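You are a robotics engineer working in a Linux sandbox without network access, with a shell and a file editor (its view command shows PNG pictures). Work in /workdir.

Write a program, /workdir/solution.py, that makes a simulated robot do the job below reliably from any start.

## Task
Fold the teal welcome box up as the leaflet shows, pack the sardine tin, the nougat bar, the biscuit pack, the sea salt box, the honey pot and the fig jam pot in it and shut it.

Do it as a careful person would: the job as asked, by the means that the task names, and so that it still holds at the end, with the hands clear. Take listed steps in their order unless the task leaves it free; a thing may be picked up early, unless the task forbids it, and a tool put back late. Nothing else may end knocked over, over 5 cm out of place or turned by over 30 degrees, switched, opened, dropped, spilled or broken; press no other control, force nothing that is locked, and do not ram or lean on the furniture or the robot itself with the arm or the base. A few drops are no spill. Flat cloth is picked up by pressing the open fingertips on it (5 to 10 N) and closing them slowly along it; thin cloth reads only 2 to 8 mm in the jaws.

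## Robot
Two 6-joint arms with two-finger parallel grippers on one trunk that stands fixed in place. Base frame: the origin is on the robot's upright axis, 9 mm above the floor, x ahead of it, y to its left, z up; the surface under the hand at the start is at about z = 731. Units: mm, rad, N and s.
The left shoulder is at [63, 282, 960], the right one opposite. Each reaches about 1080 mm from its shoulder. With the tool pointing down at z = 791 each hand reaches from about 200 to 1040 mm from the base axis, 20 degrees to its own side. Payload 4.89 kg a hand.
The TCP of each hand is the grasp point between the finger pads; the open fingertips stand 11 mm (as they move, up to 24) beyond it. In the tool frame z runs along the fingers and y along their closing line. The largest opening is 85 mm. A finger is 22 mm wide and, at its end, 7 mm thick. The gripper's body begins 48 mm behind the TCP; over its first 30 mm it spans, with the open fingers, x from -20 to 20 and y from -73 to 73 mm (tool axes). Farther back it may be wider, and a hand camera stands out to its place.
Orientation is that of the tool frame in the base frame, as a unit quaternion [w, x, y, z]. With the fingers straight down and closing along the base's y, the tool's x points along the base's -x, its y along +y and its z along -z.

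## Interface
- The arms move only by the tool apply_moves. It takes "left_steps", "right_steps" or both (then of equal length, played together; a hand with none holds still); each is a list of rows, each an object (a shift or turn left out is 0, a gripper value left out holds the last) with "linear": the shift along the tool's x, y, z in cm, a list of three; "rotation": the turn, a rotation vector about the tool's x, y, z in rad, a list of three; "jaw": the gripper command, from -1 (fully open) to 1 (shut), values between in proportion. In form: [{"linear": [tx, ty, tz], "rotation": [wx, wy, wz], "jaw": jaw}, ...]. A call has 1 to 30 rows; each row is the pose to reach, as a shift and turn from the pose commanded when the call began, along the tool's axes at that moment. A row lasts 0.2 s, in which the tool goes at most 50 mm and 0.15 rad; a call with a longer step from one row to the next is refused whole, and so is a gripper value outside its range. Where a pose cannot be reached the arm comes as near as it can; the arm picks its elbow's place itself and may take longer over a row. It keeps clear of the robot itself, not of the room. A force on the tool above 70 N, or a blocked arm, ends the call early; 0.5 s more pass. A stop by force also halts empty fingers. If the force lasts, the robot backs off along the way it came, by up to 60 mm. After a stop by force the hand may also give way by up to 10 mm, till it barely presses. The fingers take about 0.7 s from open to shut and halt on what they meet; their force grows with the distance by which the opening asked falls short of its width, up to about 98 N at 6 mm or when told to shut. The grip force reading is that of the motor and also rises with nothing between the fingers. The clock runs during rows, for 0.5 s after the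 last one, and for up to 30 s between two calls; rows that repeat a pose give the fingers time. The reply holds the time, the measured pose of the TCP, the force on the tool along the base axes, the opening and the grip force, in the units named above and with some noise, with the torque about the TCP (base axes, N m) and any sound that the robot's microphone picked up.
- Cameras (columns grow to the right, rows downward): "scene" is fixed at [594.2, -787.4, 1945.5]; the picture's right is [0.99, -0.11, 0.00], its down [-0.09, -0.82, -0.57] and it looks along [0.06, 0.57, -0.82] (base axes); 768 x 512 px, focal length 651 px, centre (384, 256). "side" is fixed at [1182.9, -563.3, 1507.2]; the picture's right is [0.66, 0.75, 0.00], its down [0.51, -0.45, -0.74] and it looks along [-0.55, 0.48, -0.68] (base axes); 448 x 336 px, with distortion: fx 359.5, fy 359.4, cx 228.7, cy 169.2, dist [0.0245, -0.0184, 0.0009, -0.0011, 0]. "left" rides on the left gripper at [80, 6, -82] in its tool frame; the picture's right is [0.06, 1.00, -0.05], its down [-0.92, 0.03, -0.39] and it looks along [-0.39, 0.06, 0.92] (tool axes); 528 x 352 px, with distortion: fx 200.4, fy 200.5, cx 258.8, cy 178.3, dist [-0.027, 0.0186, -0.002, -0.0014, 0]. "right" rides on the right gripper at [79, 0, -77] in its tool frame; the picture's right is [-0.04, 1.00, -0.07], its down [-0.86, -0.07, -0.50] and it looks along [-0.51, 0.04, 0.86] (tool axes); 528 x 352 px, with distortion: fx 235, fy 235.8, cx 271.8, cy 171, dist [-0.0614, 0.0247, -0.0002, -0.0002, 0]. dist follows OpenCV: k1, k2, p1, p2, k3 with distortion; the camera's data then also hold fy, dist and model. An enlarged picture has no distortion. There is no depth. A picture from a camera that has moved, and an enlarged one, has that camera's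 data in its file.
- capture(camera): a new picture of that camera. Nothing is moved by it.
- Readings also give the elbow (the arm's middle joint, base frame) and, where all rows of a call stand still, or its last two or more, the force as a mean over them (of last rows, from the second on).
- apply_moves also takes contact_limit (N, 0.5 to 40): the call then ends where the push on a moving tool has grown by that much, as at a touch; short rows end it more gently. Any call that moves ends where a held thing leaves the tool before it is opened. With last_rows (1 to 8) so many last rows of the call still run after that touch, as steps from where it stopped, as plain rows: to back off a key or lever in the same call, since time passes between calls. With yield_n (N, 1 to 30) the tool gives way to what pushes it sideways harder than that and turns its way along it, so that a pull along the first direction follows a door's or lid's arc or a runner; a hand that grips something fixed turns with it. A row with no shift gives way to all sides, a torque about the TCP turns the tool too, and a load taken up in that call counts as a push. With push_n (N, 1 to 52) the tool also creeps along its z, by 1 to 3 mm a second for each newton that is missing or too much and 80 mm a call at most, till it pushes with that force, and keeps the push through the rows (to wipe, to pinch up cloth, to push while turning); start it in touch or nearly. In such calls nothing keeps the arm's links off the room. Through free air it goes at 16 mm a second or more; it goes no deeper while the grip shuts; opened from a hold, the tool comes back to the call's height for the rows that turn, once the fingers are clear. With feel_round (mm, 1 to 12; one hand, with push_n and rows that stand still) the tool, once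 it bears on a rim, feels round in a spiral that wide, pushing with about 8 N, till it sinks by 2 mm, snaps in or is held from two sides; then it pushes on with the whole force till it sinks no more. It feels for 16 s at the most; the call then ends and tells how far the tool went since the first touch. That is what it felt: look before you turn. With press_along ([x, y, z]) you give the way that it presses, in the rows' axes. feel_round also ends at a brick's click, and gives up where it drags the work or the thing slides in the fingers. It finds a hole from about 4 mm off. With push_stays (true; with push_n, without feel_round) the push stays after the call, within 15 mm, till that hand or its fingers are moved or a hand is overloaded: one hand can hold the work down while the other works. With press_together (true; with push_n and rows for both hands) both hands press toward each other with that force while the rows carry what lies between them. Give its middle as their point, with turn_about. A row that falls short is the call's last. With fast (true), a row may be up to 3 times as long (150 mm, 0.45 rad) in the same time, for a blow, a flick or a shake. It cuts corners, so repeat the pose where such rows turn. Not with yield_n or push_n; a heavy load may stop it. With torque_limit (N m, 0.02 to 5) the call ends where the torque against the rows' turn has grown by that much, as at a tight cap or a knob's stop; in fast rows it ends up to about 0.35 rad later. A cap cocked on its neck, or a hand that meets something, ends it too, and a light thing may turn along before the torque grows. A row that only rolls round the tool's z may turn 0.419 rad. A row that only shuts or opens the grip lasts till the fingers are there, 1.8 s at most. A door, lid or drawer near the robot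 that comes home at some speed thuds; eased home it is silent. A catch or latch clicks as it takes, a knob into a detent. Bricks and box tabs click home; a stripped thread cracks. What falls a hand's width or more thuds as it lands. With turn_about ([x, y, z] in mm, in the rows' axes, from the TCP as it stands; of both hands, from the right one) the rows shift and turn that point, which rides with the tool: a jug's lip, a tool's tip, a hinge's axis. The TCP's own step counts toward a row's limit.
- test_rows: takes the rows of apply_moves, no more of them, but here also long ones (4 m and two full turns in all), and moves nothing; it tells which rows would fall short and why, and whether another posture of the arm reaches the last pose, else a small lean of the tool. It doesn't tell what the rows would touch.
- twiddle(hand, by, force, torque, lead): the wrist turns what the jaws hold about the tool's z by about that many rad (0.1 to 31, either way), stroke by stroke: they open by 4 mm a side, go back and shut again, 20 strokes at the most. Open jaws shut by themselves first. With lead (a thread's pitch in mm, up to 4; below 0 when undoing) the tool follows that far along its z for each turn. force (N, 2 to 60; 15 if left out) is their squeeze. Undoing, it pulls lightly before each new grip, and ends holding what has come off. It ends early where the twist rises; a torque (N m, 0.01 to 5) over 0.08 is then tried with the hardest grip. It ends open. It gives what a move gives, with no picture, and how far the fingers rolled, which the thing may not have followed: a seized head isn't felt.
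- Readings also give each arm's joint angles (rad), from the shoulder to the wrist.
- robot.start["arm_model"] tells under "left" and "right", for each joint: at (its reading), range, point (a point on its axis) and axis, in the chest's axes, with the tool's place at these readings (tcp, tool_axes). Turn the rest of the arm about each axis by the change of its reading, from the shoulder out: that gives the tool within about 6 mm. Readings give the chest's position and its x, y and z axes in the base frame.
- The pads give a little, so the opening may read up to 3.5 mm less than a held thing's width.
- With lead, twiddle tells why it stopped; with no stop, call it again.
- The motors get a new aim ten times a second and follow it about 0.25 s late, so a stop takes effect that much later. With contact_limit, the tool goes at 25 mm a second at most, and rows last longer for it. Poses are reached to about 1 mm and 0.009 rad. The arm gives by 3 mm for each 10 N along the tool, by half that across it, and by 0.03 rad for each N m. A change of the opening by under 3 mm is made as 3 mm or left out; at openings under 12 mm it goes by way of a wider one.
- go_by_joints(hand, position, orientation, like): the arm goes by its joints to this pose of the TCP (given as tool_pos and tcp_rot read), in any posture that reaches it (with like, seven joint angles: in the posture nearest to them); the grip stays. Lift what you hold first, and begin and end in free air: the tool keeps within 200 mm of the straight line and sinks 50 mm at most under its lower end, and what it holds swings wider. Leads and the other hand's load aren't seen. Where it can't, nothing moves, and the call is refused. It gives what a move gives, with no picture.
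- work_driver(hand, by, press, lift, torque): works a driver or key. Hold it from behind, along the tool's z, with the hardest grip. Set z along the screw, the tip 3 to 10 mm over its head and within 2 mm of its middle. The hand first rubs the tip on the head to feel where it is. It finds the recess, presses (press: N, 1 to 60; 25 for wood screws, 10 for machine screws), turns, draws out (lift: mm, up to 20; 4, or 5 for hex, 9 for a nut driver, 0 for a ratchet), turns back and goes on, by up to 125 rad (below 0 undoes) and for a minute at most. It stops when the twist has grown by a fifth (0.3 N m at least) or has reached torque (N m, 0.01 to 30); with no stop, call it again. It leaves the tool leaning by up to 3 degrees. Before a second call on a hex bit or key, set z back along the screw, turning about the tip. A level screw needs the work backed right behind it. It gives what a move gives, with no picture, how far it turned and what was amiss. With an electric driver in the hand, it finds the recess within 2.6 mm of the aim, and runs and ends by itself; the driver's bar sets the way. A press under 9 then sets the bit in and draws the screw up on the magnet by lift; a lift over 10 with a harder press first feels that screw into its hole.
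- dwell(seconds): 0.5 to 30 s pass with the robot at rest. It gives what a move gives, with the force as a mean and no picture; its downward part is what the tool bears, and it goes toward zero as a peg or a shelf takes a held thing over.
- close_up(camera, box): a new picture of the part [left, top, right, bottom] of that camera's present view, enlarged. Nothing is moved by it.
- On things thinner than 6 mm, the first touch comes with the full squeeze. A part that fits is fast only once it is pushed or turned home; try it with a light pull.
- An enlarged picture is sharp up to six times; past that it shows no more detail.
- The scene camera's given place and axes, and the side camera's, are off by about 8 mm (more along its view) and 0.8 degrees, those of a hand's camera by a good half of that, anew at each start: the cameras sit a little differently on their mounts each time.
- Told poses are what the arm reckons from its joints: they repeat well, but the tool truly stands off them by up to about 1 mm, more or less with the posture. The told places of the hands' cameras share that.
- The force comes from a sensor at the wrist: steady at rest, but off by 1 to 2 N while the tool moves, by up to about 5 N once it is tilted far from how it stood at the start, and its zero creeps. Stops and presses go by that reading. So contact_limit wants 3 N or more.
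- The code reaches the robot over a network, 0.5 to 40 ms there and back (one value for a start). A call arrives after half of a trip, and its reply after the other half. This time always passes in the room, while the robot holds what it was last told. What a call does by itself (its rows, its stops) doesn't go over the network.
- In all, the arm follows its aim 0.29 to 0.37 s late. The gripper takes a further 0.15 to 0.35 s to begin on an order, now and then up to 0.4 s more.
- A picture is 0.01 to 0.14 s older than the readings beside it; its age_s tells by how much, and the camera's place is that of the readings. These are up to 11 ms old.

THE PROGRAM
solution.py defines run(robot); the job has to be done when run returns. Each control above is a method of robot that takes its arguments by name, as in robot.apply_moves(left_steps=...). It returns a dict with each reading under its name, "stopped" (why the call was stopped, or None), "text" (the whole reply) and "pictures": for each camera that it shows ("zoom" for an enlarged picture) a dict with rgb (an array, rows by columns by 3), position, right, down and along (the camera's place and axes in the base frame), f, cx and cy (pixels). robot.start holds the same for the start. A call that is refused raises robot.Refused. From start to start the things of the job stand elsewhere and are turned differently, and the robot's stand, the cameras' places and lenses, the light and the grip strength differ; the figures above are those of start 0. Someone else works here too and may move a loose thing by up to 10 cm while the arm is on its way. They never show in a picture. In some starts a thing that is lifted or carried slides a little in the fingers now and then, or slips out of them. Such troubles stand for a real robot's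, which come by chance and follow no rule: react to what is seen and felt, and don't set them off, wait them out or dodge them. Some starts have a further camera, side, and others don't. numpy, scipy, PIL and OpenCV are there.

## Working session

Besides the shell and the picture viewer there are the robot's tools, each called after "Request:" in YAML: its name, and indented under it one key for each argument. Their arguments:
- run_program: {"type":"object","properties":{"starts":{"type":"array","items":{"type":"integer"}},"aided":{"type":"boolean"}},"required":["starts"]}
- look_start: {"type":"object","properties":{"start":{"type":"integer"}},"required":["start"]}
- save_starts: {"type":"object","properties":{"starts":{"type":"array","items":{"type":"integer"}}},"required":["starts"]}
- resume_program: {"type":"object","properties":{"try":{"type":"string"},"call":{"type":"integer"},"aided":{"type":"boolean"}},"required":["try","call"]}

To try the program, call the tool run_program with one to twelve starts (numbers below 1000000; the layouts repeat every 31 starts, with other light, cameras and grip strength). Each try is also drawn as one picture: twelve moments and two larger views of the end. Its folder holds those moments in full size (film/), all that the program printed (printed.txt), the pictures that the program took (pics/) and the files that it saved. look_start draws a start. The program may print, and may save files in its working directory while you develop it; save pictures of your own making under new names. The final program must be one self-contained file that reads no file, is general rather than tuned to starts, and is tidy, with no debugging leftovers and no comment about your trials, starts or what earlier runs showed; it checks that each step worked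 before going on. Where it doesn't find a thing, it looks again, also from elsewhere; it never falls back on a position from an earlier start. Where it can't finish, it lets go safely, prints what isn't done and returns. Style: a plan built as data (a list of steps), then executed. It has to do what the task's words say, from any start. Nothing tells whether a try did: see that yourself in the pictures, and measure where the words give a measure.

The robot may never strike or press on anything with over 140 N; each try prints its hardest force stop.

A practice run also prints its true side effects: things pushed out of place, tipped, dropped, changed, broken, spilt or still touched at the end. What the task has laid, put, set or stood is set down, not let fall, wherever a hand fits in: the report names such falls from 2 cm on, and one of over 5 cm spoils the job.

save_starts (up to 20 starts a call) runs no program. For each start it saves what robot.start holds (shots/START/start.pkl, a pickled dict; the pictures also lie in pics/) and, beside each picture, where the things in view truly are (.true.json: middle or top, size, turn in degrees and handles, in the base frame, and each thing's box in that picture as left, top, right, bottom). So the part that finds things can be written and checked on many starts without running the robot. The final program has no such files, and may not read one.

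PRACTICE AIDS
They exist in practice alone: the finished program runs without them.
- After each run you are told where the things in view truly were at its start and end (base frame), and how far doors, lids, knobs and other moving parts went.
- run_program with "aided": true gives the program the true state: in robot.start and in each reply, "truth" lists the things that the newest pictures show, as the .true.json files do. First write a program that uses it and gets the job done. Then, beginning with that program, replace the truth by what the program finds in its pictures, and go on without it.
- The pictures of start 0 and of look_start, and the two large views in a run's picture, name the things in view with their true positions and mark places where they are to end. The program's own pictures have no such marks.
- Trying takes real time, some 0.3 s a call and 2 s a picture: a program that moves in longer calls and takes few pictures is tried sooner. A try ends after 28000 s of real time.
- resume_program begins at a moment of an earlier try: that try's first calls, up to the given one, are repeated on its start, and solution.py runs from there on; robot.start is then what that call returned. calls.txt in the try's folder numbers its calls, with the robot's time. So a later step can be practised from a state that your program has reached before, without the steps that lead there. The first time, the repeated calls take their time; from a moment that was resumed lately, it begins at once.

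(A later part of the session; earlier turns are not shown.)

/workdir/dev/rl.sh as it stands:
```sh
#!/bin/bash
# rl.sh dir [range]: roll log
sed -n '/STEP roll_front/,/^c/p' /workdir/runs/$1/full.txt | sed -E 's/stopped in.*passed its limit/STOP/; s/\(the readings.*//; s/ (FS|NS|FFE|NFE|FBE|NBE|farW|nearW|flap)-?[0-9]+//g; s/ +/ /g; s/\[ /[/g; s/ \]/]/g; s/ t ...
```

```bash
cd /workdir && cat src/p1_core.py
```

```text
"""Fold the teal welcome box, pack six things in it and shut it.

Most poses are given in the box frame: its origin lies on the table under the middle of the box's
floor, x points to the robot, y to the lid (the robot's right) and z up. Units: mm, degrees, N.
A pose is (fingertip, rotation matrix, opening); an opening of None leaves the jaws as they are.
"""
from contextlib import suppress
from dataclasses import dataclass, replace
from functools import cache
from itertools import product

import cv2
import numpy as np
from scipy.optimize import least_squares
from scipy.spatial.transform import Rotation

X, Y, Z = np.eye(3)
HANDS = ("left", "right")
OTHER = {"left": "right", "right": "left"}
SIDE = {"left": -1, "right": 1}


class Trouble(Exception):
    """A step did not work."""


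class Dropped(Trouble):
    """The carried thing left the fingers."""


# ---------------------------------------------------------------------------------- geometry

def vec(*values):
    return np.array(values, float)


def unit(v):
    return v / np.maximum(np.linalg.norm(v, axis=-1, keepdims=True), 1e-9)


def raised(points, height):
    return np.concatenate([points, np.full((*points.shape[:-1], 1), float(height))], -1)


def ramp(value, zero, one):
    return np.clip((value - zero) / (one - zero), 0, 1)


def cos_sin(angle):
    return np.cos(np.radians(angle)), np.sin(np.radians(angle))


def heading(v):
    return np.degrees(np.arctan2(v[1], v[0]))


def wrap(angle, period=360):
    return (angle + period / 2) % period - period / 2


def turn(axis, angle):
    return cv2.Rodrigues(np.radians(angle) * axis)[0]


def upright(angle):
    """The direction in the y-z plane that lies this far above +y."""
    return vec(0, *cos_sin(angle))


def tool(spin=0.0, lean_x=0.0, lean_y=0.0):
    """Fingers down, the camera turned from +x by spin, the wrist leaning toward +x and +y."""
    return turn(vec(-lean_y, lean_x, 0), 1) @ turn(Z, spin) @ np.diag([1.0, -1.0, -1.0])


def spin_and_lean(rot):
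    """The inverse of tool()."""
    up = -rot[:, 2]
    lean = np.degrees(np.arccos(np.clip(up[2], -1, 1))) * up[:2] / max(np.hypot(*up[:2]), 1e-9)
    return vec(heading(turn(vec(lean[1], -lean[0], 0), 1) @ rot[:, 0]), *lean)


@dataclass
class Frame:
    """An upright frame, given in the robot's base frame."""
    origin: np.ndarray
    yaw: float

    @property
    def rot(self):
        c, s = cos_sin(self.yaw)
        return np.array([[c, -s, 0], [s, c, 0], [0, 0, 1]])

    def to_base(self, points):
        return self.origin + np.asarray(points, float) @ self.rot.T

    def from_base(self, points):
        return (points - self.origin) @ self.rot

    def moved(self, x, y, yaw=0.0, z=0.0):
        return Frame(self.to_base((x, y, z)), self.yaw + yaw)


def rectangle(x0, x1, y0, y1):
    return np.array([(x0, y0), (x1, y0), (x1, y1), (x0, y1)], float)


def edge_normals(outline):
    normals = unit((np.roll(outline, -1, 0) - outline)[:, ::-1] * (1, -1))
    return normals * np.sign(normals[0] @ (outline[0] - outline.mean(0)))


def rim_points(outline, spacing):
    """Points along a convex outline, with their outward normals."""
    points, normals = [], []
    for start, end, normal in zip(outline, np.roll(outline, -1, 0), edge_normals(outline)):
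        count = max(1, int(np.linalg.norm(end - start) / spacing))
        points.extend(start + (end - start) * (np.arange(count)[:, None] + 0.5) / count)
        normals.extend([normal] * count)
    return np.array(points), np.array(normals)


def outside(points, outline):
    """About how far points lie outside a convex outline; below zero they lie inside."""
    normals = edge_normals(outline)
    return (points[..., :2] @ normals.T - np.sum(normals * outline, 1)).max(-1)


def prism(outline, low, high, rot, shift):
    """A convex solid as the normals and offsets of its faces; the two flat faces come first."""
    sides = edge_normals(outline)
    normals = np.vstack([Z, -Z, raised(sides, 0)]) @ rot.T
    return normals, vec(high, -low, *np.sum(sides * outline, 1)) + normals @ shift


def cast(origin, rays, solids):
    """How far each ray goes till it meets a solid, and whether it meets one of the flat faces."""
    depth, flat = np.full(len(rays), np.inf), np.zeros(len(rays), bool)
    for normals, offsets in solids:
        slope = rays @ normals.T + 1e-12
        reach = (offsets - normals @ origin) / slope
        entries = np.where(slope < 0, reach, -np.inf)
        entry = entries.max(1)
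        met = (0 < entry) & (entry < np.minimum(depth, np.where(slope > 0, reach, np.inf).min(1)))
        depth[met], flat[met] = entry[met], entries[met].argmax(1) < 2
    return depth, flat


# ---------------------------------------------------------------------------------- the robot

PAD = 11.0  # half the width of a finger
SHUT_TIP = np.array([(x, side * y, z) for x in (-PAD, PAD) for side in (-1, 1)
                     for y, z in ((7, 0), (12.5, -6))])
WRIST, WRIST_OFFSET, WRIST_LINK, ARM_SPAN = 242.0, 133.6, 100.0, 806.0


def tip_length(gap):
    """How far the fingertips stand beyond the TCP at this opening."""
    return np.sqrt(57.15 ** 2 - (gap / 2 - 5.2) ** 2) - 32.9


def hand_parts(gap):
    """The hand as outlines in the tool's y and z, measured from the fingertips, each with its extent in x."""
    half, body = gap / 2, -78 - tip_length(gap)
    finger = [(PAD, [(half, 0), (half + 7, 0), (half + 12.5, -6), (half + 12.5, -30), (half, -38)]),
              (14, [(half + 12.5, -30), (half + 31, -47), (half + 34, -58), (half + 2, -58), (half + 2, -38)]),
              (19.5, [(half * 0.8, -56), (half + 33, -56), (62 + half / 6, body + 12), (37, body - 15), (5, body)])]
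    parts = [(np.array(outline) * (side, 1), -x, x) for x, outline in finger for side in (-1, 1)]
    return parts + [(rectangle(-40, 40, body - 160, body), -56, 40), (rectangle(-45, 45, body - 38, body - 4), 40, 97)]


@cache
def hand_points(gap):
    return np.array([(x, y, z) for outline, low, high in hand_parts(gap) for x in np.linspace(low, high, 5)
                     for y, z in (*outline, *rim_points(outline, 3)[0])])


def against(point, normal, rot):
    """The pose in which the shut fingers just touch a face at this point."""
    corners = SHUT_TIP @ rot.T
    height = corners @ normal
    weight = np.exp((height.min() - height) / 1.5)
    touching = weight @ corners / weight.sum()
    return point - touching - normal * (height.min() - touching @ normal), rot, 0


class Arms:
    """Moves the hands along lists of poses in the box frame."""

    def __init__(self, robot):
        self.robot = robot
        self.state = robot.start
        self.frame = Frame(vec(760, 0, 740), 180.0)
        chest, axes = vec(*self.state["chest position"]), np.array(self.state["chest axes"])
        self.shoulder = {hand: chest + robot.start["arm_model"][hand]["point"][0] @ axes for hand in HANDS}
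        self.aim = {hand: self.tcp(hand) for hand in HANDS}
        self.gap = {hand: min(self.width(hand), 85.0) for hand in HANDS}
        self.pressing = set()
        self.clicks = 0

    def tcp(self, hand):
        w, x, y, z = self.state[hand + "_tcp_rot"]
        return vec(*self.state[hand + "_tool_pos"]), Rotation.from_quat([x, y, z, w]).as_matrix()

    def pose(self, hand):
        """The measured fingertip and rotation."""
        tcp, rot = self.tcp(hand)
        return self.frame.from_base(tcp + tip_length(self.gap[hand]) * rot[:, 2]), self.frame.rot.T @ rot

    def width(self, hand):
        return self.state[hand + "_width"]

    def grip(self, hand):
        return self.state[hand + "_grasp_force"]

    def force(self, hand):
        return vec(*self.state[hand + "_wrist_force"]) @ self.frame.rot

    def solids(self):
        """Both hands in the base frame, a little enlarged and without their cameras."""
        solids = []
        for hand in HANDS:
            tcp, rot = self.tcp(hand)
            gap = np.clip(self.width(hand), 0, 85)
            solids += [prism(outline + 4 * unit(outline - outline.mean(0)), low - 3, high + 3, rot[:, [1, 2, 0]],
                             tcp + tip_length(gap) * rot[:, 2]) for outline, low, high in hand_parts(gap)[:-1]]
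        return solids

    def posture(self, hand, tcp, rot):
        """The arm's heading, its stretch and its last joint's angle at a pose in the base frame."""
        wrist = tcp - WRIST * rot[:, 2] - self.shoulder[hand]
        offset = SIDE[hand] * WRIST_OFFSET
        ahead = np.sqrt(max(wrist[:2] @ wrist[:2] - offset ** 2, 1.0))
        pan = heading(wrist) - heading((ahead, offset))
        across = vec(*cos_sin(pan + 90), 0)
        link = np.cross(rot[:, 2], across)
        link /= np.linalg.norm(link)
        stretch = np.linalg.norm(wrist - offset * across - WRIST_LINK * link)
        return pan, stretch, heading(-link @ rot)

    def lack(self, hand, pose, frame=None):
        """How much too far away a pose is; below zero it can be reached."""
        frame = frame or self.frame
        rot = frame.rot @ pose[1]
        tcp = frame.to_base(pose[0]) - tip_length(pose[2] or 0) * rot[:, 2]
        _, stretch, roll = self.posture(hand, tcp, rot)
        return stretch - ARM_SPAN if abs(roll) < 168 else np.inf

    def least_lean(self, hand, path_of):
        """The least lean toward the robot at which the hand reaches all of path_of(lean)."""
        for lean in range(0, 31, 3):
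            if all(self.lack(hand, pose) < 0 for pose in path_of(lean)):
                return lean
        raise Trouble(f"the {hand} hand cannot reach its work")

    def within_reach(self, hand, pose):
        """The pose, with the wrist leaning toward the shoulder as far as is needed to reach it."""
        tip, rot, gap = pose
        axis = unit(np.cross(Z, self.frame.from_base(self.shoulder[hand]) - tip))
        for lean in range(0, 60, 2):
            if self.lack(hand, (tip, turn(axis, lean) @ rot, self.gap[hand] if gap is None else gap)) < 0:
                return tip, turn(axis, lean) @ rot, gap
        return pose

    def _rows(self, paths, step):
        """Cut equally long lists of poses into rows (tcp, rotation, opening) in the base frame."""
        def numbers(hand, tip, rot, gap):
            pan, _, roll = self.posture(hand, tip - tip_length(gap) * rot[:, 2], rot)
            spin, *lean = spin_and_lean(rot)
            wound = pan + 180 + roll
            return vec(*tip, wound + wrap(spin - wound), *lean, gap)

        now = {}
        for hand in paths:
            tcp, rot = self.aim[hand]
            now[hand] = numbers(hand, tcp + tip_length(self.gap[hand]) * rot[:, 2], rot, self.gap[hand])
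        rows = {hand: [] for hand in paths}
        for poses in zip(*paths.values()):
            goal, count = {}, 1
            for hand, (tip, rot, gap) in zip(paths, poses):
                self.gap[hand] = self.gap[hand] if gap is None else float(np.clip(gap, 0, 85))
                goal[hand] = numbers(hand, self.frame.to_base(tip), self.frame.rot @ rot, self.gap[hand])
                change = goal[hand] - now[hand]
                spin, lean = np.radians([abs(change[3]), np.hypot(*change[4:6])])
                angle = np.sqrt(spin ** 2 + lean ** 2 + spin * lean)
                length = np.linalg.norm(change[:3]) + 24 * angle + 0.15 * abs(change[6])
                count = max(count, int(np.ceil(max(length / step, angle / 0.14))))
            for hand, pose in zip(paths, poses):
                for q in np.linspace(now[hand], goal[hand], count + 1)[1:]:
                    rot = tool(*q[3:6])
                    rows[hand].append((q[:3] - tip_length(q[6]) * rot[:, 2], rot,
                                       None if pose[2] is None else self.gap[hand]))
            now = goal
        return rows

    def _step(self, hand, row):
        tcp, rot = self.aim[hand]
        step = {"linear": (rot.T @ (row[0] - tcp) / 10).tolist(),
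                "rotation": Rotation.from_matrix(rot.T @ row[1]).as_rotvec().tolist()}
        return step if row[2] is None else {**step, "jaw": 1 - 2 * row[2] / 85}

    def move_together(self, paths, step=45.0, wait=0, carrying=False, **options):
        rows = {hand: path + path[-1:] * wait for hand, path in self._rows(paths, step).items()}
        while any(rows.values()):
            steps = {hand + "_steps": [self._step(hand, row) for row in rows[hand][:30]] for hand in rows}
            self.state = self.robot.apply_moves(**steps, **options)
            stopped, text = self.state["stopped"], self.state["text"]
            self.clicks += sum(line.count("click") for line in text.splitlines() if line.startswith("heard"))
            short = "out of reach" in text or "passed its limit" in text
            for hand in rows:
                lost_aim = stopped or short or "push_n" in options
                self.aim[hand] = self.tcp(hand) if lost_aim else rows[hand][:30][-1][:2]
            done = 30
            if stopped and "held thing" in stopped:
                if carrying:
                    raise Dropped("it slipped out of the fingers")
                # Card that lay against both fingers counts as held: go on from that row.
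                done = int(stopped.split()[3].rstrip(":")) - 1
            elif stopped and "contact_limit" in options:
                return
            elif stopped or short:
                raise Trouble(stopped or "a pose was out of reach")
            rows = {hand: path[min(done, len(path) - bool(stopped)):] for hand, path in rows.items()}

    def move(self, hand, *poses, **options):
        self.move_together({hand: poses}, **options)

    def move_gently(self, hand, *poses):
        self.move(hand, *poses, step=5, contact_limit=25)
        if self.state["stopped"]:
            raise Trouble("the card has caught on something")

    def settle(self, hand):
        """In free air: count further moves from where the hand really is."""
        self.aim[hand] = self.tcp(hand)

    def route(self, hand, pose, height):
        """Straight up to the height, across, and straight down to the pose."""
        tip, rot = self.pose(hand)
        return [self.within_reach(hand, (vec(*tip[:2], max(tip[2], height)), rot, None)),
                self.within_reach(hand, (vec(*pose[0][:2], max(pose[0][2], height)), *pose[1:])), pose]

    def travel(self, hand, pose, height=95.0, **options):
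        self.move(hand, *self.route(hand, pose, height), wait=1, **options)
        self.settle(hand)

    def hover(self, hand, tip, rot, gap=None, height=95.0):
        """Travel to a place where the hand's lean does not matter."""
        self.travel(hand, self.within_reach(hand, (vec(*tip), rot, gap)), height)

    def rest_pose(self, hand):
        """Out of the other hand's way, with a view of the hand's own half of the table."""
        place = self.frame.from_base(vec(600, -SIDE[hand] * 400, self.frame.origin[2] + 350))
        return place, self.frame.rot.T @ tool(180, -12), 0

    def rest(self, *hands, height=180.0):
        self.move_together({hand: self.route(hand, self.rest_pose(hand), height) for hand in hands}, wait=1)
        for hand in hands:
            self.settle(hand)

    def lower(self, hand, pose, limit, **options):
        """Go down gently till something is met; returns how far above the pose that was."""
        self.move(hand, pose, step=4, contact_limit=limit, **options)
        self.settle(hand)
        return self.pose(hand)[0][2] - pose[0][2]

    def touch(self, hand, place, rot):
        """Set the shut fingers on the flat card; returns the force reading from before the touch."""
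        self.travel(hand, against(vec(*place, 14), Z, rot))
        free = self.force(hand)
        for depth in (-3, -7, -11):
            self.move(hand, against(vec(*place, depth), Z, rot), step=4)
            if (self.force(hand) - free)[2] > 5:
                return free
        raise Trouble("the card is not felt where it was seen")

    def press(self, hand, place, rot, force):
        """Hold the card down, with no sideways push, until the hand is moved again."""
        free, shift = self.touch(hand, place, rot), np.zeros(3)
        self.settle(hand)
        self.pressing.add(hand)
        for _ in range(3):
            self.move(hand, (self.pose(hand)[0] + shift, rot, None), wait=4,
                      push_n=force, push_stays=True, press_along=(-Z @ rot).tolist())
            felt = self.force(hand) - free
            if np.hypot(*felt[:2]) < 3 and felt[2] > 0.8 * force:
                break
            shift = vec(*felt[:2], 0) / 3.5

    def lift_off(self, hand):
        if hand in self.pressing:
            self.pressing.remove(hand)
            self.settle(hand)
            tip, rot = self.pose(hand)
            self.move(hand, (tip + 100 * Z, rot, None), step=25, wait=1)
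            self.settle(hand)
```

```bash
cd /workdir && dev/rl.sh 062_start5; cat src/dev_*.py
```

```text
 c117 l [-184 46] e [0 0] F [-0 -1] w14.0/0 FW42 WT32 IW8
 c118 l [-154 51] e [0 -0] F [-0 -1] w46.7/0 FW45 WT32 IW8
 c119 l [-68 40] e [-0 3] F [-1 4] w47.5/2 FW91 WT70 IW25
 c120 l [-69 34] e [-0 3] F [-1 5] w45.1/2 FW91 WT83 IW26
 c121 l [-71 30] e [-0 4] F [-1 5] w39.7/2 FW91 WT90 IW30
 c122 l [-72 27] e [0 3] F [0 5] w32.4/2 FW91 WT94 IW35
 c123 l [-75 25] e [0 2] F [-0 4] w27.3/3 FW89 WT98 IW42
 c124 l [-71 24] e [-0 1] F [-0 2] w37.3/0 FW90 WT97 IW32
 c125 l [-67 18] e [0 1] F [-0 2] w44.0/0 FW90 WT96 IW32
 c126 l [-65 12] e [0 0] F [1 0] w47.2/2 FW88 WT95 IW33
 c127 l [-67 11] e [-0 0] F [2 1] w43.5/10 FW87 WT89 IW45
 c128 l [-68 8] e [-0 0] F [-0 0] w39.7/9 FW87 WT88 IW52
 c129 l [-70 7] e [-0 0] F [-0 1] w36.7/10 FW88 WT87 IW57
 c130 l [-72 6] e [-1 1] F [-2 2] w32.4/6 FW88 WT88 IW64
 c131 l [-73 5] e [-0 1] F [-1 2] w29.7/4 FW89 WT91 IW64
 c132 l [-76 4] e [-0 0] F [-2 2] w25.1/6 FW89 WT92 IW69
 c133 l [-76 4] e [0 0] F [0 3] w23.2/15 FW89 WT87 IW76
 c134 l [-78 4] e [0 0] F [2 3] w20.0/25 FW89 WT80 IW87
 c135 l [-80 5] e [0 1] F [1 1] w15.9/25 FW89 WT73 IW98
 c136 l [-83 5] e [-0 1] F [1 2] w9.2/20 FW90 WT73 IW107
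 c137 l [-83 5] e [0 0] F [0 -0] w14.3/0 FW90 WT76 IW103
 c138 l [-76 59] e [0 -0] F [-0 -0] w0.0/68 FW90 WT77 IW102
 c139 l [-75 50] e [1 4] F [2 7] w0.0/68 FW90 WT80 IW99 heard: click, click
 c140 l [-77 90] e [-0 0] F [0 -0] w0.0/68 FW90 WT80 IW99
c116 roll_front | FW90 WT80 IW99 e-0,1,-0
class Job: pass
def look_pose(arms, hand, point, distance=250):
    toward = arms.frame.from_base(arms.shoulder[hand]) - point
    for lean in range(0, 51, 5):
        rot = turn(Z, heading(toward)) @ tool(0, lean)
        pose = point - rot @ (vec(80, 0, -91) + distance * vec(-0.26, 0, 0.966)), rot, 85
        if arms.lack(hand, pose) < -15: return pose
def run(robot):
    L = Log(robot); j = L.job = Job(); j.arms = Arms(L); j.angles = dict.fromkeys(PANELS, 0.0); j.eyes = Eyes(j.arms, j.angles)
    try:
        L.tag = 'survey'; find_blank(j); print(L.err(), j.eyes.errors['left'], j.eyes.errors['right'])
        A = j.arms
        for hand in HANDS:
            for n, t in list(L.T.items()):
                if n.split()[0] in ('teal', 'tennis', 'grey'): continue
                p = A.frame.from_base(vec(*t['centre']))
                if (p[1] > 30) != (hand == 'right'): continue
                L.tag = n; A.travel(hand, look_pose(A, hand, p), 150); j.eyes.look(hand)
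    except Exception: traceback.print_exc()
    L.dump()
TN = {'far side': 'left side', 'near side': 'right side', 'flap': 'lid flap', 'far wing': 'left lid wing', 'near wing': 'right lid wing'}
def tn(p): return 'teal welcome box ' + TN.get(p, p.replace('far', 'left').replace('near', 'right'))
def ab(p): return ''.join(w[0] for w in p.split()).upper() if ' ' in p and 'wing' not in p else p.replace(' wing', 'W')
_attempt, _run, _Job, _choose = attempt, run, Job, Eyes.choose
FULL = open('full.txt', 'w')
def say(*a): print(*a, file=FULL, flush=True)
def state(L): return ' '.join('%s%.0f' % (ab(p), L.fresh[tn(p)]['now']) for p in PANELS if tn(p) in L.fresh and abs(L.fresh[tn(p)]['now']) > 1)
def choose(s, view, panel, ranges):
    _choose(s, view, panel, ranges); L = s.arms.robot
    L.out += ['%s=%.0f/%s' % (ab(p), s.angles[p], '%.0f' % L.fresh[tn(p)]['now'] if tn(p) in L.fresh else '?') for p in ranges]
Eyes.choose = choose
_ma = Eyes.measure_angle
def measure_angle(s, hand, p):
    L = s.arms.robot; n = len(L.out); a = _ma(s, hand, p)
    if len(L.out) == n: L.out += ['%s~%.0f/%s' % (ab(p), a, '%.0f' % L.fresh[tn(p)]['now'] if tn(p) in L.fresh else '?')]
    return a
Eyes.measure_angle = measure_angle
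_mt = Arms.move_together
def move_together(s, paths, *a, **k):
    try: _mt(s, paths, *a, **k)
    finally:
        for h, P in paths.items():
            say('  c%d t%.0f' % (s.robot.n, s.state['t']), h[0], s.pose(h)[0], 'e', s.pose(h)[0] - P[-1][0], 'F', s.force(h), 'w%.1f/%.0f' % (s.width(h), s.state[h + '_grasp_force']), state(s.robot), *[l[:150] for l in s.state['text'].split('\n') if not l.startswith(('t:', 'left', 'right', 'chest', 'stops so'))])
Arms.move_together = move_together
def attempt(job, tries, action, arguments):
    if action in (hands_off, open_jaws, withdraw): return _attempt(job, tries, action, arguments)
    L = job.arms.robot; L.tag = action.__name__ + ' ' + ' '.join(map(str, arguments[:1])); L.out = []; say('STEP', L.tag, 'after call', L.n)
    if job.things:
        A = job.arms; pickle.dump(dict(job={k: v for k, v in job.__dict__.items() if k not in ('arms', 'eyes', 'views', 'things', 'fixtures', 'work_place')}, wp=job.work_place and (job.work_place.origin, job.work_place.yaw), fixtures=job.fixtures[::6, ::6], things={n: (t.size, t.frame.origin, t.frame.yaw) for n, t in job.things.items()},
            arms={k: v for k, v in A.__dict__.items() if k not in ('robot', 'state', 'frame')}, frame=(A.frame.origin, A.frame.yaw), errors=job.eyes.errors, T=L.T, tag=L.tag), open('st%d.pkl' % L.n, 'wb'))
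    n0 = L.n
    try: _attempt(job, tries, action, arguments)
    finally:
        if action is not map_table:
            L.capture('scene'); extra = ''
            if action is pack:
                t, b = L.T[arguments[0]], L.T['teal welcome box']; extra = '%s y%.0f t%.0f' % (job.arms.frame.from_base(vec(*t['centre'][:2], t['foot_top_z'][0])).round().astype(int), wrap(t['yaw'] - b['yaw'], 90), t['tilt'])
            line = 'c%d t%.0f %s %s | %s %s' % (n0, L.last['t'], L.tag.replace('fold_ear ', '').replace('fold_side ', '').replace('fold_wing ', ''), ' '.join(L.out), extra or state(L), L.err()); say(line)
def Job(robot):
    j = robot.job = _Job(robot)
    if RESUME:
        d = pickle.load(open('/workdir/runs/%s/st%d.pkl' % RESUME, 'rb')); j.angles.update(d['job'].pop('angles')); j.__dict__.update(d['job']); j.arms.__dict__.update(d['arms']); j.arms.frame = Frame(*d['frame']); j.work_place = d['wp'] and Frame(*d['wp']); j.eyes.errors = d['errors']
        j.fixtures = np.kron(d['fixtures'], np.ones((6, 6), np.float32)); j.things = {n: replace(THINGS[n], size=t[0], frame=Frame(*t[1:])) for n, t in d['things'].items()}; robot.T = d['T']; robot.n = RESUME[1]
        while PLAN[0][2].__name__ + ' ' + ' '.join(map(str, PLAN[0][3:4])) != d['tag']: PLAN.pop(0)
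        if STEPS: del PLAN[STEPS:]
    return j
def run(robot):
    if RESUME and 'arm_model' not in robot.start: robot.start['arm_model'] = pickle.load(open('/workdir/shots/0/start.pkl', 'rb'))['arm_model']
    L = Log(robot)
    try: _run(L)
    except Exception: print('\n'.join(l[:130] for l in traceback.format_exc().splitlines() if '^^' not in l)[-600:])
    L.dump()
RESUME = None; STEPS = 0
def auto_resume(robot, table):
    """dev: pick the resume point by the robot's time"""
    global RESUME
    def at(d, c): return [float(l.split()[1]) for l in open('/workdir/runs/%s/calls.txt' % d) if l.split()[0] == str(c)][0]
    RESUME = min(table, key=lambda x: abs(at(*x) - robot.start['t']))
_run2 = run
def run(robot):
    if TABLE: auto_resume(robot, TABLE)
    _run2(robot)
TABLE = None


import pickle, traceback
np.set_printoptions(precision=1, suppress=True, linewidth=200)
class Log:
    def __init__(s, robot):
        s.r = robot; s.start = robot.start; s.Refused = robot.Refused; s.shots = []; s.T = {}; s.last = robot.start; s.tag = ''; s.job = None; s.n = -1; s.out = []; s.note(robot.start)
    def note(s, r):
        s.n += 1
        if 'left_tool_pos' in r: s.last = r
        s.fresh = {t['name']: t for t in r.get('truth') or []}; s.T.update(s.fresh); return r
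    def capture(s, camera):
        r = s.note(s.r.capture(camera=camera)); j = s.job
        p = dict(r['pictures'][camera]); p['rgb'] = cv2.imencode('.png', p['rgb'])[1]
        s.shots.append(dict(camera=camera, tag=s.tag, pic=p, T=dict(s.T), fresh=list(s.fresh), state={k: v for k, v in s.last.items() if k not in ('pictures', 'truth')},
                            frame=(j.arms.frame.origin, j.arms.frame.yaw), angles=dict(j.angles), errors=dict(j.eyes.errors)))
        return r
    def __getattr__(s, k):
        return lambda **a: s.note(getattr(s.r, k)(**a))
    def err(s):
        b = s.T['teal welcome box']; F = Frame(vec(*b['centre'][:2], b['foot_top_z'][0]), b['yaw']); f = s.job.arms.frame
        return 'e%.0f,%.0f,%.0f' % (*F.from_base(f.origin)[:2], wrap(f.yaw - F.yaw))
    def dump(s):
        pickle.dump(dict(shots=s.shots, start={k: v for k, v in s.start.items() if k != 'pictures'}), open('log.pkl', 'wb'))

def split(n, cams=(), which=None):
    """dev: moves of n or more poses go pose by pose, printing"""
    def move(s, hand, *poses, **k):
        if len(poses) < n: return s.move_together({hand: poses}, **k)
        for p in poses:
            try: s.move_together({hand: [p]}, **k)
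            finally:
                T = {}
                for c in cams: s.robot.capture(c); T.update(s.robot.fresh)
                if cams: s.robot.fresh = T
                if s.pose(hand)[0][2] < 27: print(*s.pose(hand)[0].round().astype(int)[1:], 'F', *s.force(hand).round().astype(int)[1:], 'w%.1f/%.0f' % (s.width(hand), s.state[hand + '_grasp_force']), ' '.join(a for a in state(s.robot).split() if not which or a.startswith(which)), s.robot.err(), s.clicks or '')
    Arms.move = move
```

Request:
resume_program:
  try: "057_start0"
  call: 106
  aided: true

```text
start 0: the program ran to its end; ended at 260 s after 31 calls; force stops 0; side effects: none; picture: runs/063_start0/film.png
truly, at the start (base frame, mm): teal welcome box middle [733.0, 115.0, 733.0], turned -147.0 degrees; sardine tin middle [670.0, 377.0, 743.0], turned -80.0 degrees; teal welcome box inside top [734.0, 113.0, 734.0], turned -147.0 degrees; nougat bar middle [782.0, -407.0, 742.0], turned 5.0 degrees; biscuit pack middle [744.0, -329.0, 745.0], turned 122.0 degrees; sea salt box middle [598.0, 366.0, 748.0], turned -25.0 degrees; honey pot middle [649.0, 533.0, 749.0], turned 168.0 degrees; fig jam pot middle [857.0, -305.0, 749.0], turned -38.0 degrees; teal welcome box inner wall middle [642.0, 254.0, 733.0], turned to -0.0 degrees (shut 90.0, open 0.0); teal welcome box wall top middle [657.0, 231.0, 733.0], turned to -0.0 degrees (shut 90.0, open 0.0); teal welcome box front wall middle [672.0, 208.0, 733.0], turned to -0.0 degrees (shut 90.0, open 0.0); teal welcome box left front ear middle [773.0, 275.0, 733.0], turned to -0.0 degrees (shut 90.0, open 0.0); teal welcome box right front ear middle [570.0, 142.0, 733.0], turned to -0.0 degrees (shut 90.0, open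 0.0); teal welcome box right lid wing middle [762.0, -130.0, 733.0], turned to 0.0 degrees (shut 90.0, open 0.0); teal welcome box left side middle [835.0, 181.0, 733.0], turned to 0.0 degrees (shut 90.0, open 0.0); teal welcome box right back ear middle [693.0, -44.0, 733.0], turned to 0.0 degrees (shut 90.0, open 0.0)
truly, at the end (base frame, mm): teal welcome box middle [738.0, 105.0, 733.0], turned -159.0 degrees; sardine tin middle [670.0, 377.0, 743.0], turned -80.0 degrees; teal welcome box inside top [738.0, 103.0, 734.0], turned -159.0 degrees; nougat bar middle [782.0, -407.0, 742.0], turned 5.0 degrees; biscuit pack middle [744.0, -329.0, 745.0], turned 122.0 degrees; sea salt box middle [598.0, 366.0, 748.0], turned -25.0 degrees; honey pot middle [649.0, 533.0, 749.0], turned 168.0 degrees; fig jam pot middle [857.0, -305.0, 749.0], turned -38.0 degrees; teal welcome box wall top middle [707.0, 182.0, 782.0], turned to 81.1 degrees (shut 90.0, open 0.0); teal welcome box front wall middle [706.0, 186.0, 757.0], turned to 89.5 degrees (shut 90.0, open 0.0); teal welcome box inner wall middle [709.0, 179.0, 759.0], turned to 98.0 degrees (shut 90.0, open 0.0); teal welcome box right front ear middle [644.0, 158.0, 758.0], turned to 89.6 degrees (shut 90.0, open 0.0); teal welcome box left front ear middle [770.0, 207.0, 758.0], turned to 89.6 degrees (shut 90.0, open 0.0); tennis ball middle [872.0, 479.0, 768.0], turned -95.0 degrees
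truly, parts that move: teal welcome box inner wall turns from 90 (shut) to 0 (open) degrees: -0 at the start, -0 to 109.5 on the way, 98 at the end; teal welcome box wall top turns from 90 (shut) to 0 (open) degrees: -0 at the start, -0 to 98.6 on the way, 81.1 at the end; teal welcome box front wall turns from 90 (shut) to 0 (open) degrees: -0 at the start, -0 to 90.6 on the way, 89.5 at the end; teal welcome box left front ear turns from 90 (shut) to 0 (open) degrees: -0 at the start, -57.5 to 113.3 on the way, 89.6 at the end; teal welcome box right front ear turns from 90 (shut) to 0 (open) degrees: -0 at the start, -60.4 to 112.8 on the way, 89.6 at the end; teal welcome box right lid wing turns from 90 (shut) to 0 (open) degrees: 0 at the start, 0 to 0 on the way, 0 at the end; teal welcome box left side turns from 90 (shut) to 0 (open) degrees: 0 at the start, 0 to 155.7 on the way, 89.4 at the end; teal welcome box right back ear turns from 90 (shut) to 0 (open) degrees: 0 at the start, -60.4 to 0 on the way, -32.2 at the end
The box is folded, packed and shut.
```

Request:
resume_program:
  try: "057_start22"
  call: 115
  aided: true

```text
start 22: the program ran to its end; ended at 270 s after 28 calls; force stops 0; side effects: none; picture: runs/064_start22/film.png
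truly, at the start (base frame, mm): teal welcome box middle [816.0, -71.0, 744.0], turned 154.0 degrees; sardine tin middle [879.0, -403.0, 753.0], turned -174.0 degrees; teal welcome box inside top [815.0, -72.0, 745.0], turned 154.0 degrees; nougat bar middle [862.0, 201.0, 754.0], turned -107.0 degrees; biscuit pack middle [846.0, -617.0, 757.0], turned 32.0 degrees; sea salt box middle [753.0, 232.0, 760.0], turned 8.0 degrees; honey pot middle [831.0, 361.0, 761.0], turned 23.0 degrees; fig jam pot middle [772.0, -512.0, 761.0], turned -26.0 degrees; teal welcome box lid flap middle [678.0, -358.0, 744.0], turned to 0.0 degrees (shut 90.0, open 0.0); teal welcome box right lid wing middle [621.0, -221.0, 744.0], turned to 0.0 degrees (shut 90.0, open 0.0); teal welcome box lid middle [722.0, -266.0, 744.0], turned to 0.0 degrees (shut 90.0, open 0.0); teal welcome box left lid wing middle [821.0, -317.0, 744.0], turned to 0.0 degrees (shut 90.0, open 0.0); teal welcome box back wall middle [768.0, -171.0, 744.0], turned to -0.0 degrees (shut 90.0, open 0.0); teal welcome box right back ear middle [659.0, -118.0, 744.0], turned to 0.0 degrees (shut 90.0, open 0.0); teal welcome box left back ear middle [877.0, -223.0, 744.0], turned to 0.0 degrees (shut 90.0, open 0.0)
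truly, at the end (base frame, mm): teal welcome box middle [761.0, -59.0, 744.0], turned 166.0 degrees; sardine tin middle [879.0, -403.0, 753.0], turned -174.0 degrees; teal welcome box inside top [760.0, -61.0, 746.0], turned 166.0 degrees; nougat bar middle [862.0, 201.0, 754.0], turned -107.0 degrees; biscuit pack middle [846.0, -617.0, 757.0], turned 32.0 degrees; sea salt box middle [753.0, 232.0, 760.0], turned 8.0 degrees; honey pot middle [831.0, 361.0, 761.0], turned 23.0 degrees; fig jam pot middle [772.0, -512.0, 761.0], turned -26.0 degrees; teal welcome box lid flap middle [684.0, -369.0, 744.0], turned to 0.0 degrees (shut 90.0, open 0.0); teal welcome box right lid wing middle [600.0, -246.0, 744.0], turned to 0.0 degrees (shut 90.0, open 0.0); teal welcome box lid middle [708.0, -270.0, 744.0], turned to -0.2 degrees (shut 90.0, open 0.0); teal welcome box right back ear middle [627.0, -136.0, 768.0], turned to -32.1 degrees (shut 90.0, open 0.0); teal welcome box left lid wing middle [815.0, -300.0, 744.0], turned to 0.0 degrees (shut 90.0, open 0.0)
truly, parts that move: teal welcome box lid flap turns from 90 (shut) to 0 (open) degrees: 0 at the start, 0 to 0 on the way, 0 at the end; teal welcome box right lid wing turns from 90 (shut) to 0 (open) degrees: 0 at the start, 0 to 0 on the way, 0 at the end; teal welcome box lid turns from 90 (shut) to 0 (open) degrees: 0 at the start, -0.2 to 0 on the way, -0.2 at the end; teal welcome box left lid wing turns from 90 (shut) to 0 (open) degrees: 0 at the start, 0 to 0 on the way, 0 at the end; teal welcome box back wall turns from 90 (shut) to 0 (open) degrees: -0 at the start, -0 to 0.3 on the way, 0.1 at the end; teal welcome box right back ear turns from 90 (shut) to 0 (open) degrees: 0 at the start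, -69.6 to 0 on the way, -32.1 at the end; teal welcome box left back ear turns from 90 (shut) to 0 (open) degrees: 0 at the start, -68.5 to 0.2 on the way, -32.4 at the end; teal welcome box right side turns from 90 (shut) to 0 (open) degrees: 0 at the start, 0 to 158.5 on the way, 89.4 at the end
The box is folded, packed and shut.
```

Request:
resume_program:
  try: "057_start29"
  call: 145
  aided: true

```text
start 29: the program ran to its end; ended at 323 s after 28 calls; force stops 0; side effects: none; picture: runs/065_start29/film.png
truly, at the start (base frame, mm): teal welcome box middle [826.0, -82.0, 741.0], turned 136.0 degrees; sardine tin middle [749.0, -461.0, 750.0], turned 32.0 degrees; teal welcome box inside top [824.0, -83.0, 742.0], turned 136.0 degrees; nougat bar middle [659.0, -557.0, 751.0], turned 23.0 degrees; biscuit pack middle [801.0, 197.0, 755.0], turned 145.0 degrees; sea salt box middle [861.0, 263.0, 755.0], turned -89.0 degrees; honey pot middle [1051.0, 257.0, 758.0], turned 176.0 degrees; fig jam pot middle [750.0, -650.0, 758.0], turned 122.0 degrees; teal welcome box lid flap middle [604.0, -311.0, 741.0], turned to 0.0 degrees (shut 90.0, open 0.0); teal welcome box right lid wing middle [592.0, -163.0, 741.0], turned to 0.0 degrees (shut 90.0, open 0.0); teal welcome box lid middle [674.0, -238.0, 741.0], turned to 0.0 degrees (shut 90.0, open 0.0); teal welcome box left lid wing middle [752.0, -317.0, 741.0], turned to 0.0 degrees (shut 90.0, open 0.0); teal welcome box right back ear middle [662.0, -77.0, 741.0], turned to 0.0 degrees (shut 90.0, open 0.0); teal welcome box right side middle [739.0, 2.0, 741.0], turned to 0.0 degrees (shut 90.0, open 0.0); teal welcome box back wall middle [748.0, -162.0, 741.0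], turned to -0.0 degrees (shut 90.0, open 0.0); teal welcome box right front ear middle [817.0, 83.0, 741.0], turned to -0.0 degrees (shut 90.0, open 0.0)
truly, at the end (base frame, mm): teal welcome box middle [770.0, -48.0, 741.0], turned 164.0 degrees; sardine tin middle [749.0, -461.0, 750.0], turned 32.0 degrees; teal welcome box inside top [769.0, -50.0, 742.0], turned 164.0 degrees; nougat bar middle [659.0, -557.0, 751.0], turned 23.0 degrees; biscuit pack middle [786.0, 227.0, 755.0], turned 165.0 degrees; sea salt box middle [861.0, 263.0, 755.0], turned -89.0 degrees; honey pot middle [1051.0, 257.0, 758.0], turned 176.0 degrees; fig jam pot middle [750.0, -650.0, 758.0], turned 122.0 degrees; teal welcome box lid flap middle [680.0, -354.0, 741.0], turned to 0.0 degrees (shut 90.0, open 0.0); teal welcome box right lid wing middle [601.0, -228.0, 741.0], turned to 0.0 degrees (shut 90.0, open 0.0); teal welcome box lid middle [709.0, -257.0, 741.0], turned to -0.0 degrees (shut 90.0, open 0.0); teal welcome box left lid wing middle [814.0, -291.0, 741.0], turned to 0.0 degrees (shut 90.0, open 0.0); teal welcome box right back ear middle [634.0, -120.0, 765.0], turned to -27.6 degrees (shut 90.0, open 0.0)
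truly, parts that move: teal welcome box lid flap turns from 90 (shut) to 0 (open) degrees: 0 at the start, 0 to 0 on the way, 0 at the end; teal welcome box right lid wing turns from 90 (shut) to 0 (open) degrees: 0 at the start, 0 to 0 on the way, 0 at the end; teal welcome box lid turns from 90 (shut) to 0 (open) degrees: 0 at the start, 0 to 0 on the way, -0 at the end; teal welcome box left lid wing turns from 90 (shut) to 0 (open) degrees: 0 at the start, 0 to 0 on the way, 0 at the end; teal welcome box right back ear turns from 90 (shut) to 0 (open) degrees: 0 at the start, -49.9 to 0 on the way, -27.6 at the end; teal welcome box right side turns from 90 (shut) to 0 (open) degrees: 0 at the start, 0 to 153.3 on the way, 89.3 at the end; teal welcome box back wall turns from 90 (shut) to 0 (open) degrees: -0 at the start, -0 to -0 on the way, 0 at the end; teal welcome box right front ear turns from 90 (shut) to 0 (open) degrees: -0 at the start, -49.9 to 112.7 on the way, 89.6 at the end
The box is folded, packed and shut.
```

```bash
cd /workdir && for d in 063_start0 064_start22 065_start29; do echo $d; dev/rl.sh $d 4,26; done
```

```text
063_start0
 c109 l [-68 39] e [-0 2] F [-3 6] w47.6/2 FW91 WT76 IW20
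 c110 l [-69 33] e [-0 2] F [-2 7] w45.1/2 FW91 WT89 IW20
 c111 l [-71 29] e [-0 3] F [-2 8] w39.5/2 FW91 WT96 IW26
 c112 l [-73 28] e [0 4] F [-1 10] w32.8/2 FW91 WT99 IW34
 c113 l [-75 26] e [0 3] F [-0 9] w27.2/2 FW91 WT99 IW41
 c114 l [-71 24] e [-0 1] F [-2 4] w36.1/1 FW90 WT97 IW33
 c115 l [-68 18] e [-0 1] F [-2 4] w44.5/1 FW90 WT97 IW32
 c116 l [-65 13] e [0 0] F [2 1] w47.6/2 FW90 WT97 IW33
 c117 l [-66 11] e [0 0] F [0 1] w43.1/2 FW89 WT97 IW38
 c118 l [-69 9] e [-0 1] F [0 3] w38.4/9 FW88 WT96 IW46
 c119 l [-70 7] e [-0 1] F [0 5] w35.6/4 FW88 WT97 IW49
 c120 l [-72 5] e [-0 1] F [-0 3] w32.8/9 FW88 WT97 IW55
 c121 l [-74 4] e [-0 0] F [-0 0] w29.1/6 FW89 WT94 IW62
 c123 l [-75 3] e [-0 -0] F [-0 1] w26.0/3 FW88 WT88 IW72
 c125 l [-76 4] e [0 0] F [-0 -0] w22.7/0 FW89 WT74 IW98
 c126 l [-79 4] e [-0 0] F [-0 0] w17.6/0 FW89 WT74 IW98
 c129 l [-81 3] e [0 -0] F [-0 0] w14.0/0 FW90 WT70 IW108
 c130 l [-83 3] e [0 -0] F [2 0] w9.2/8 FW90 WT71 IW110
 c131 l [-83 4] e [0 -0] F [0 0] w13.7/0 FW90 WT74 IW105
 c132 l [-76 60] e [0 0] F [-0 0] w0.0/78 FW90 WT76 IW103
 c133 l [-75 50] e [1 4] F [2 10] w0.0/78 FW90 WT81 IW98 heard: click, click
 c134 l [-76 90] e [-0 0] F [-0 0] w0.0/78 FW90 WT81 IW98
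c106 roll_front | FW90 WT81 IW98 e1,-0,0
064_start22
 c118 l [-68 40] e [-0 3] F [-1 5] w47.7/1 FW91 WT82 IW12
 c119 l [-70 34] e [-1 3] F [-1 6] w44.7/2 FW91 WT92 IW14
 c120 l [-72 31] e [-1 4] F [-1 10] w39.3/2 FW91 WT99 IW18
 c121 l [-74 28] e [-0 5] F [-1 10] w32.4/2 FW91 WT99 IW29
 c122 l [-74 27] e [1 4] F [1 8] w26.7/3 FW91 WT99 IW40
 c123 l [-71 24] e [-0 1] F [-0 4] w36.9/1 FW90 WT97 IW32
 c124 l [-68 19] e [-0 2] F [-0 3] w44.1/1 FW90 WT97 IW31
 c125 l [-65 13] e [0 0] F [1 2] w47.1/2 FW90 WT97 IW33
 c126 l [-67 11] e [-0 1] F [2 2] w42.3/2 FW88 WT97 IW39
 c127 l [-68 10] e [-0 1] F [2 2] w38.7/8 FW88 WT97 IW45
 c128 l [-70 8] e [-0 1] F [2 1] w35.7/3 FW88 WT97 IW49
 c130 l [-71 5] e [-0 1] F [1 3] w32.7/2 FW88 WT97 IW53
 c131 l [-73 4] e [-0 0] F [0 1] w29.7/4 FW89 WT97 IW59
 c132 l [-75 3] e [-0 -0] F [2 0] w26.4/5 FW89 WT96 IW64
 c133 l [-76 4] e [0 0] F [3 -0] w21.9/8 FW89 WT85 IW80
 c134 l [-78 3] e [0 -0] F [3 0] w19.2/8 FW89 WT78 IW90
 c135 l [-81 4] e [0 0] F [3 0] w13.5/6 FW90 WT70 IW104
 c137 l [-83 3] e [0 -0] F [2 -0] w9.6/2 FW90 WT80 IW100 heard: click, click
 c138 l [-83 5] e [0 -0] F [0 0] w14.4/0 FW90 WT81 IW98
 c139 l [-76 60] e [0 0] F [0 0] w0.0/65 FW90 WT81 IW98
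 c140 l [-76 90] e [-0 0] F [0 -0] w0.0/65 FW90 WT81 IW98
c115 roll_front | FW90 WT81 IW98 e0,-1,0
065_start29
 c148 l [-69 40] e [-1 2] F [-2 5] w47.6/2 FW91 WT77 IW14
 c149 l [-69 34] e [0 3] F [-1 5] w45.6/1 FW91 WT89 IW15
 c150 l [-71 30] e [-0 4] F [-1 8] w40.6/2 FW91 WT98 IW17
 c151 l [-74 28] e [-0 5] F [-1 9] w32.4/2 FW91 WT99 IW27
 c152 l [-74 26] e [1 3] F [2 8] w27.3/3 FW90 WT98 IW38
 c153 l [-72 25] e [-0 2] F [-1 4] w35.9/1 FW90 WT97 IW30
 c154 l [-67 19] e [0 2] F [-1 3] w44.5/1 FW90 WT97 IW29
 c155 l [-65 14] e [0 1] F [0 3] w47.6/1 FW90 WT98 IW31
 c156 l [-67 12] e [-0 2] F [-0 3] w41.3/4 FW90 WT98 IW38
 c157 l [-69 11] e [-0 3] F [-0 5] w37.1/4 FW90 WT98 IW44
 c159 l [-70 8] e [0 2] F [0 4] w35.9/0 FW90 WT98 IW47
 c160 l [-71 5] e [0 1] F [0 3] w32.8/3 FW90 WT97 IW53
 c161 l [-73 4] e [-0 0] F [0 2] w30.4/5 FW89 WT96 IW58
 c162 l [-75 3] e [-0 -0] F [0 0] w26.9/7 FW89 WT96 IW63
 c163 l [-76 3] e [0 -0] F [3 0] w24.6/14 FW89 WT90 IW71
 c164 l [-78 3] e [0 -0] F [3 1] w20.3/16 FW89 WT81 IW86
 c165 l [-80 3] e [1 -0] F [4 0] w16.8/16 FW89 WT74 IW97
 c166 l [-83 3] e [0 -0] F [1 0] w9.4/5 FW90 WT73 IW108
 c167 l [-83 5] e [-0 0] F [0 -0] w14.0/0 FW90 WT79 IW100
 c168 l [-76 60] e [-0 0] F [-0 0] w0.0/43 FW90 WT80 IW99
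 c169 l [-75 50] e [1 4] F [3 7] w0.0/42 FW90 WT81 IW98 heard: click, click
 c170 l [-76 89] e [-0 -0] F [0 -0] w0.0/43 FW90 WT81 IW98
c145 roll_front | FW90 WT81 IW98 e0,0,-0
```

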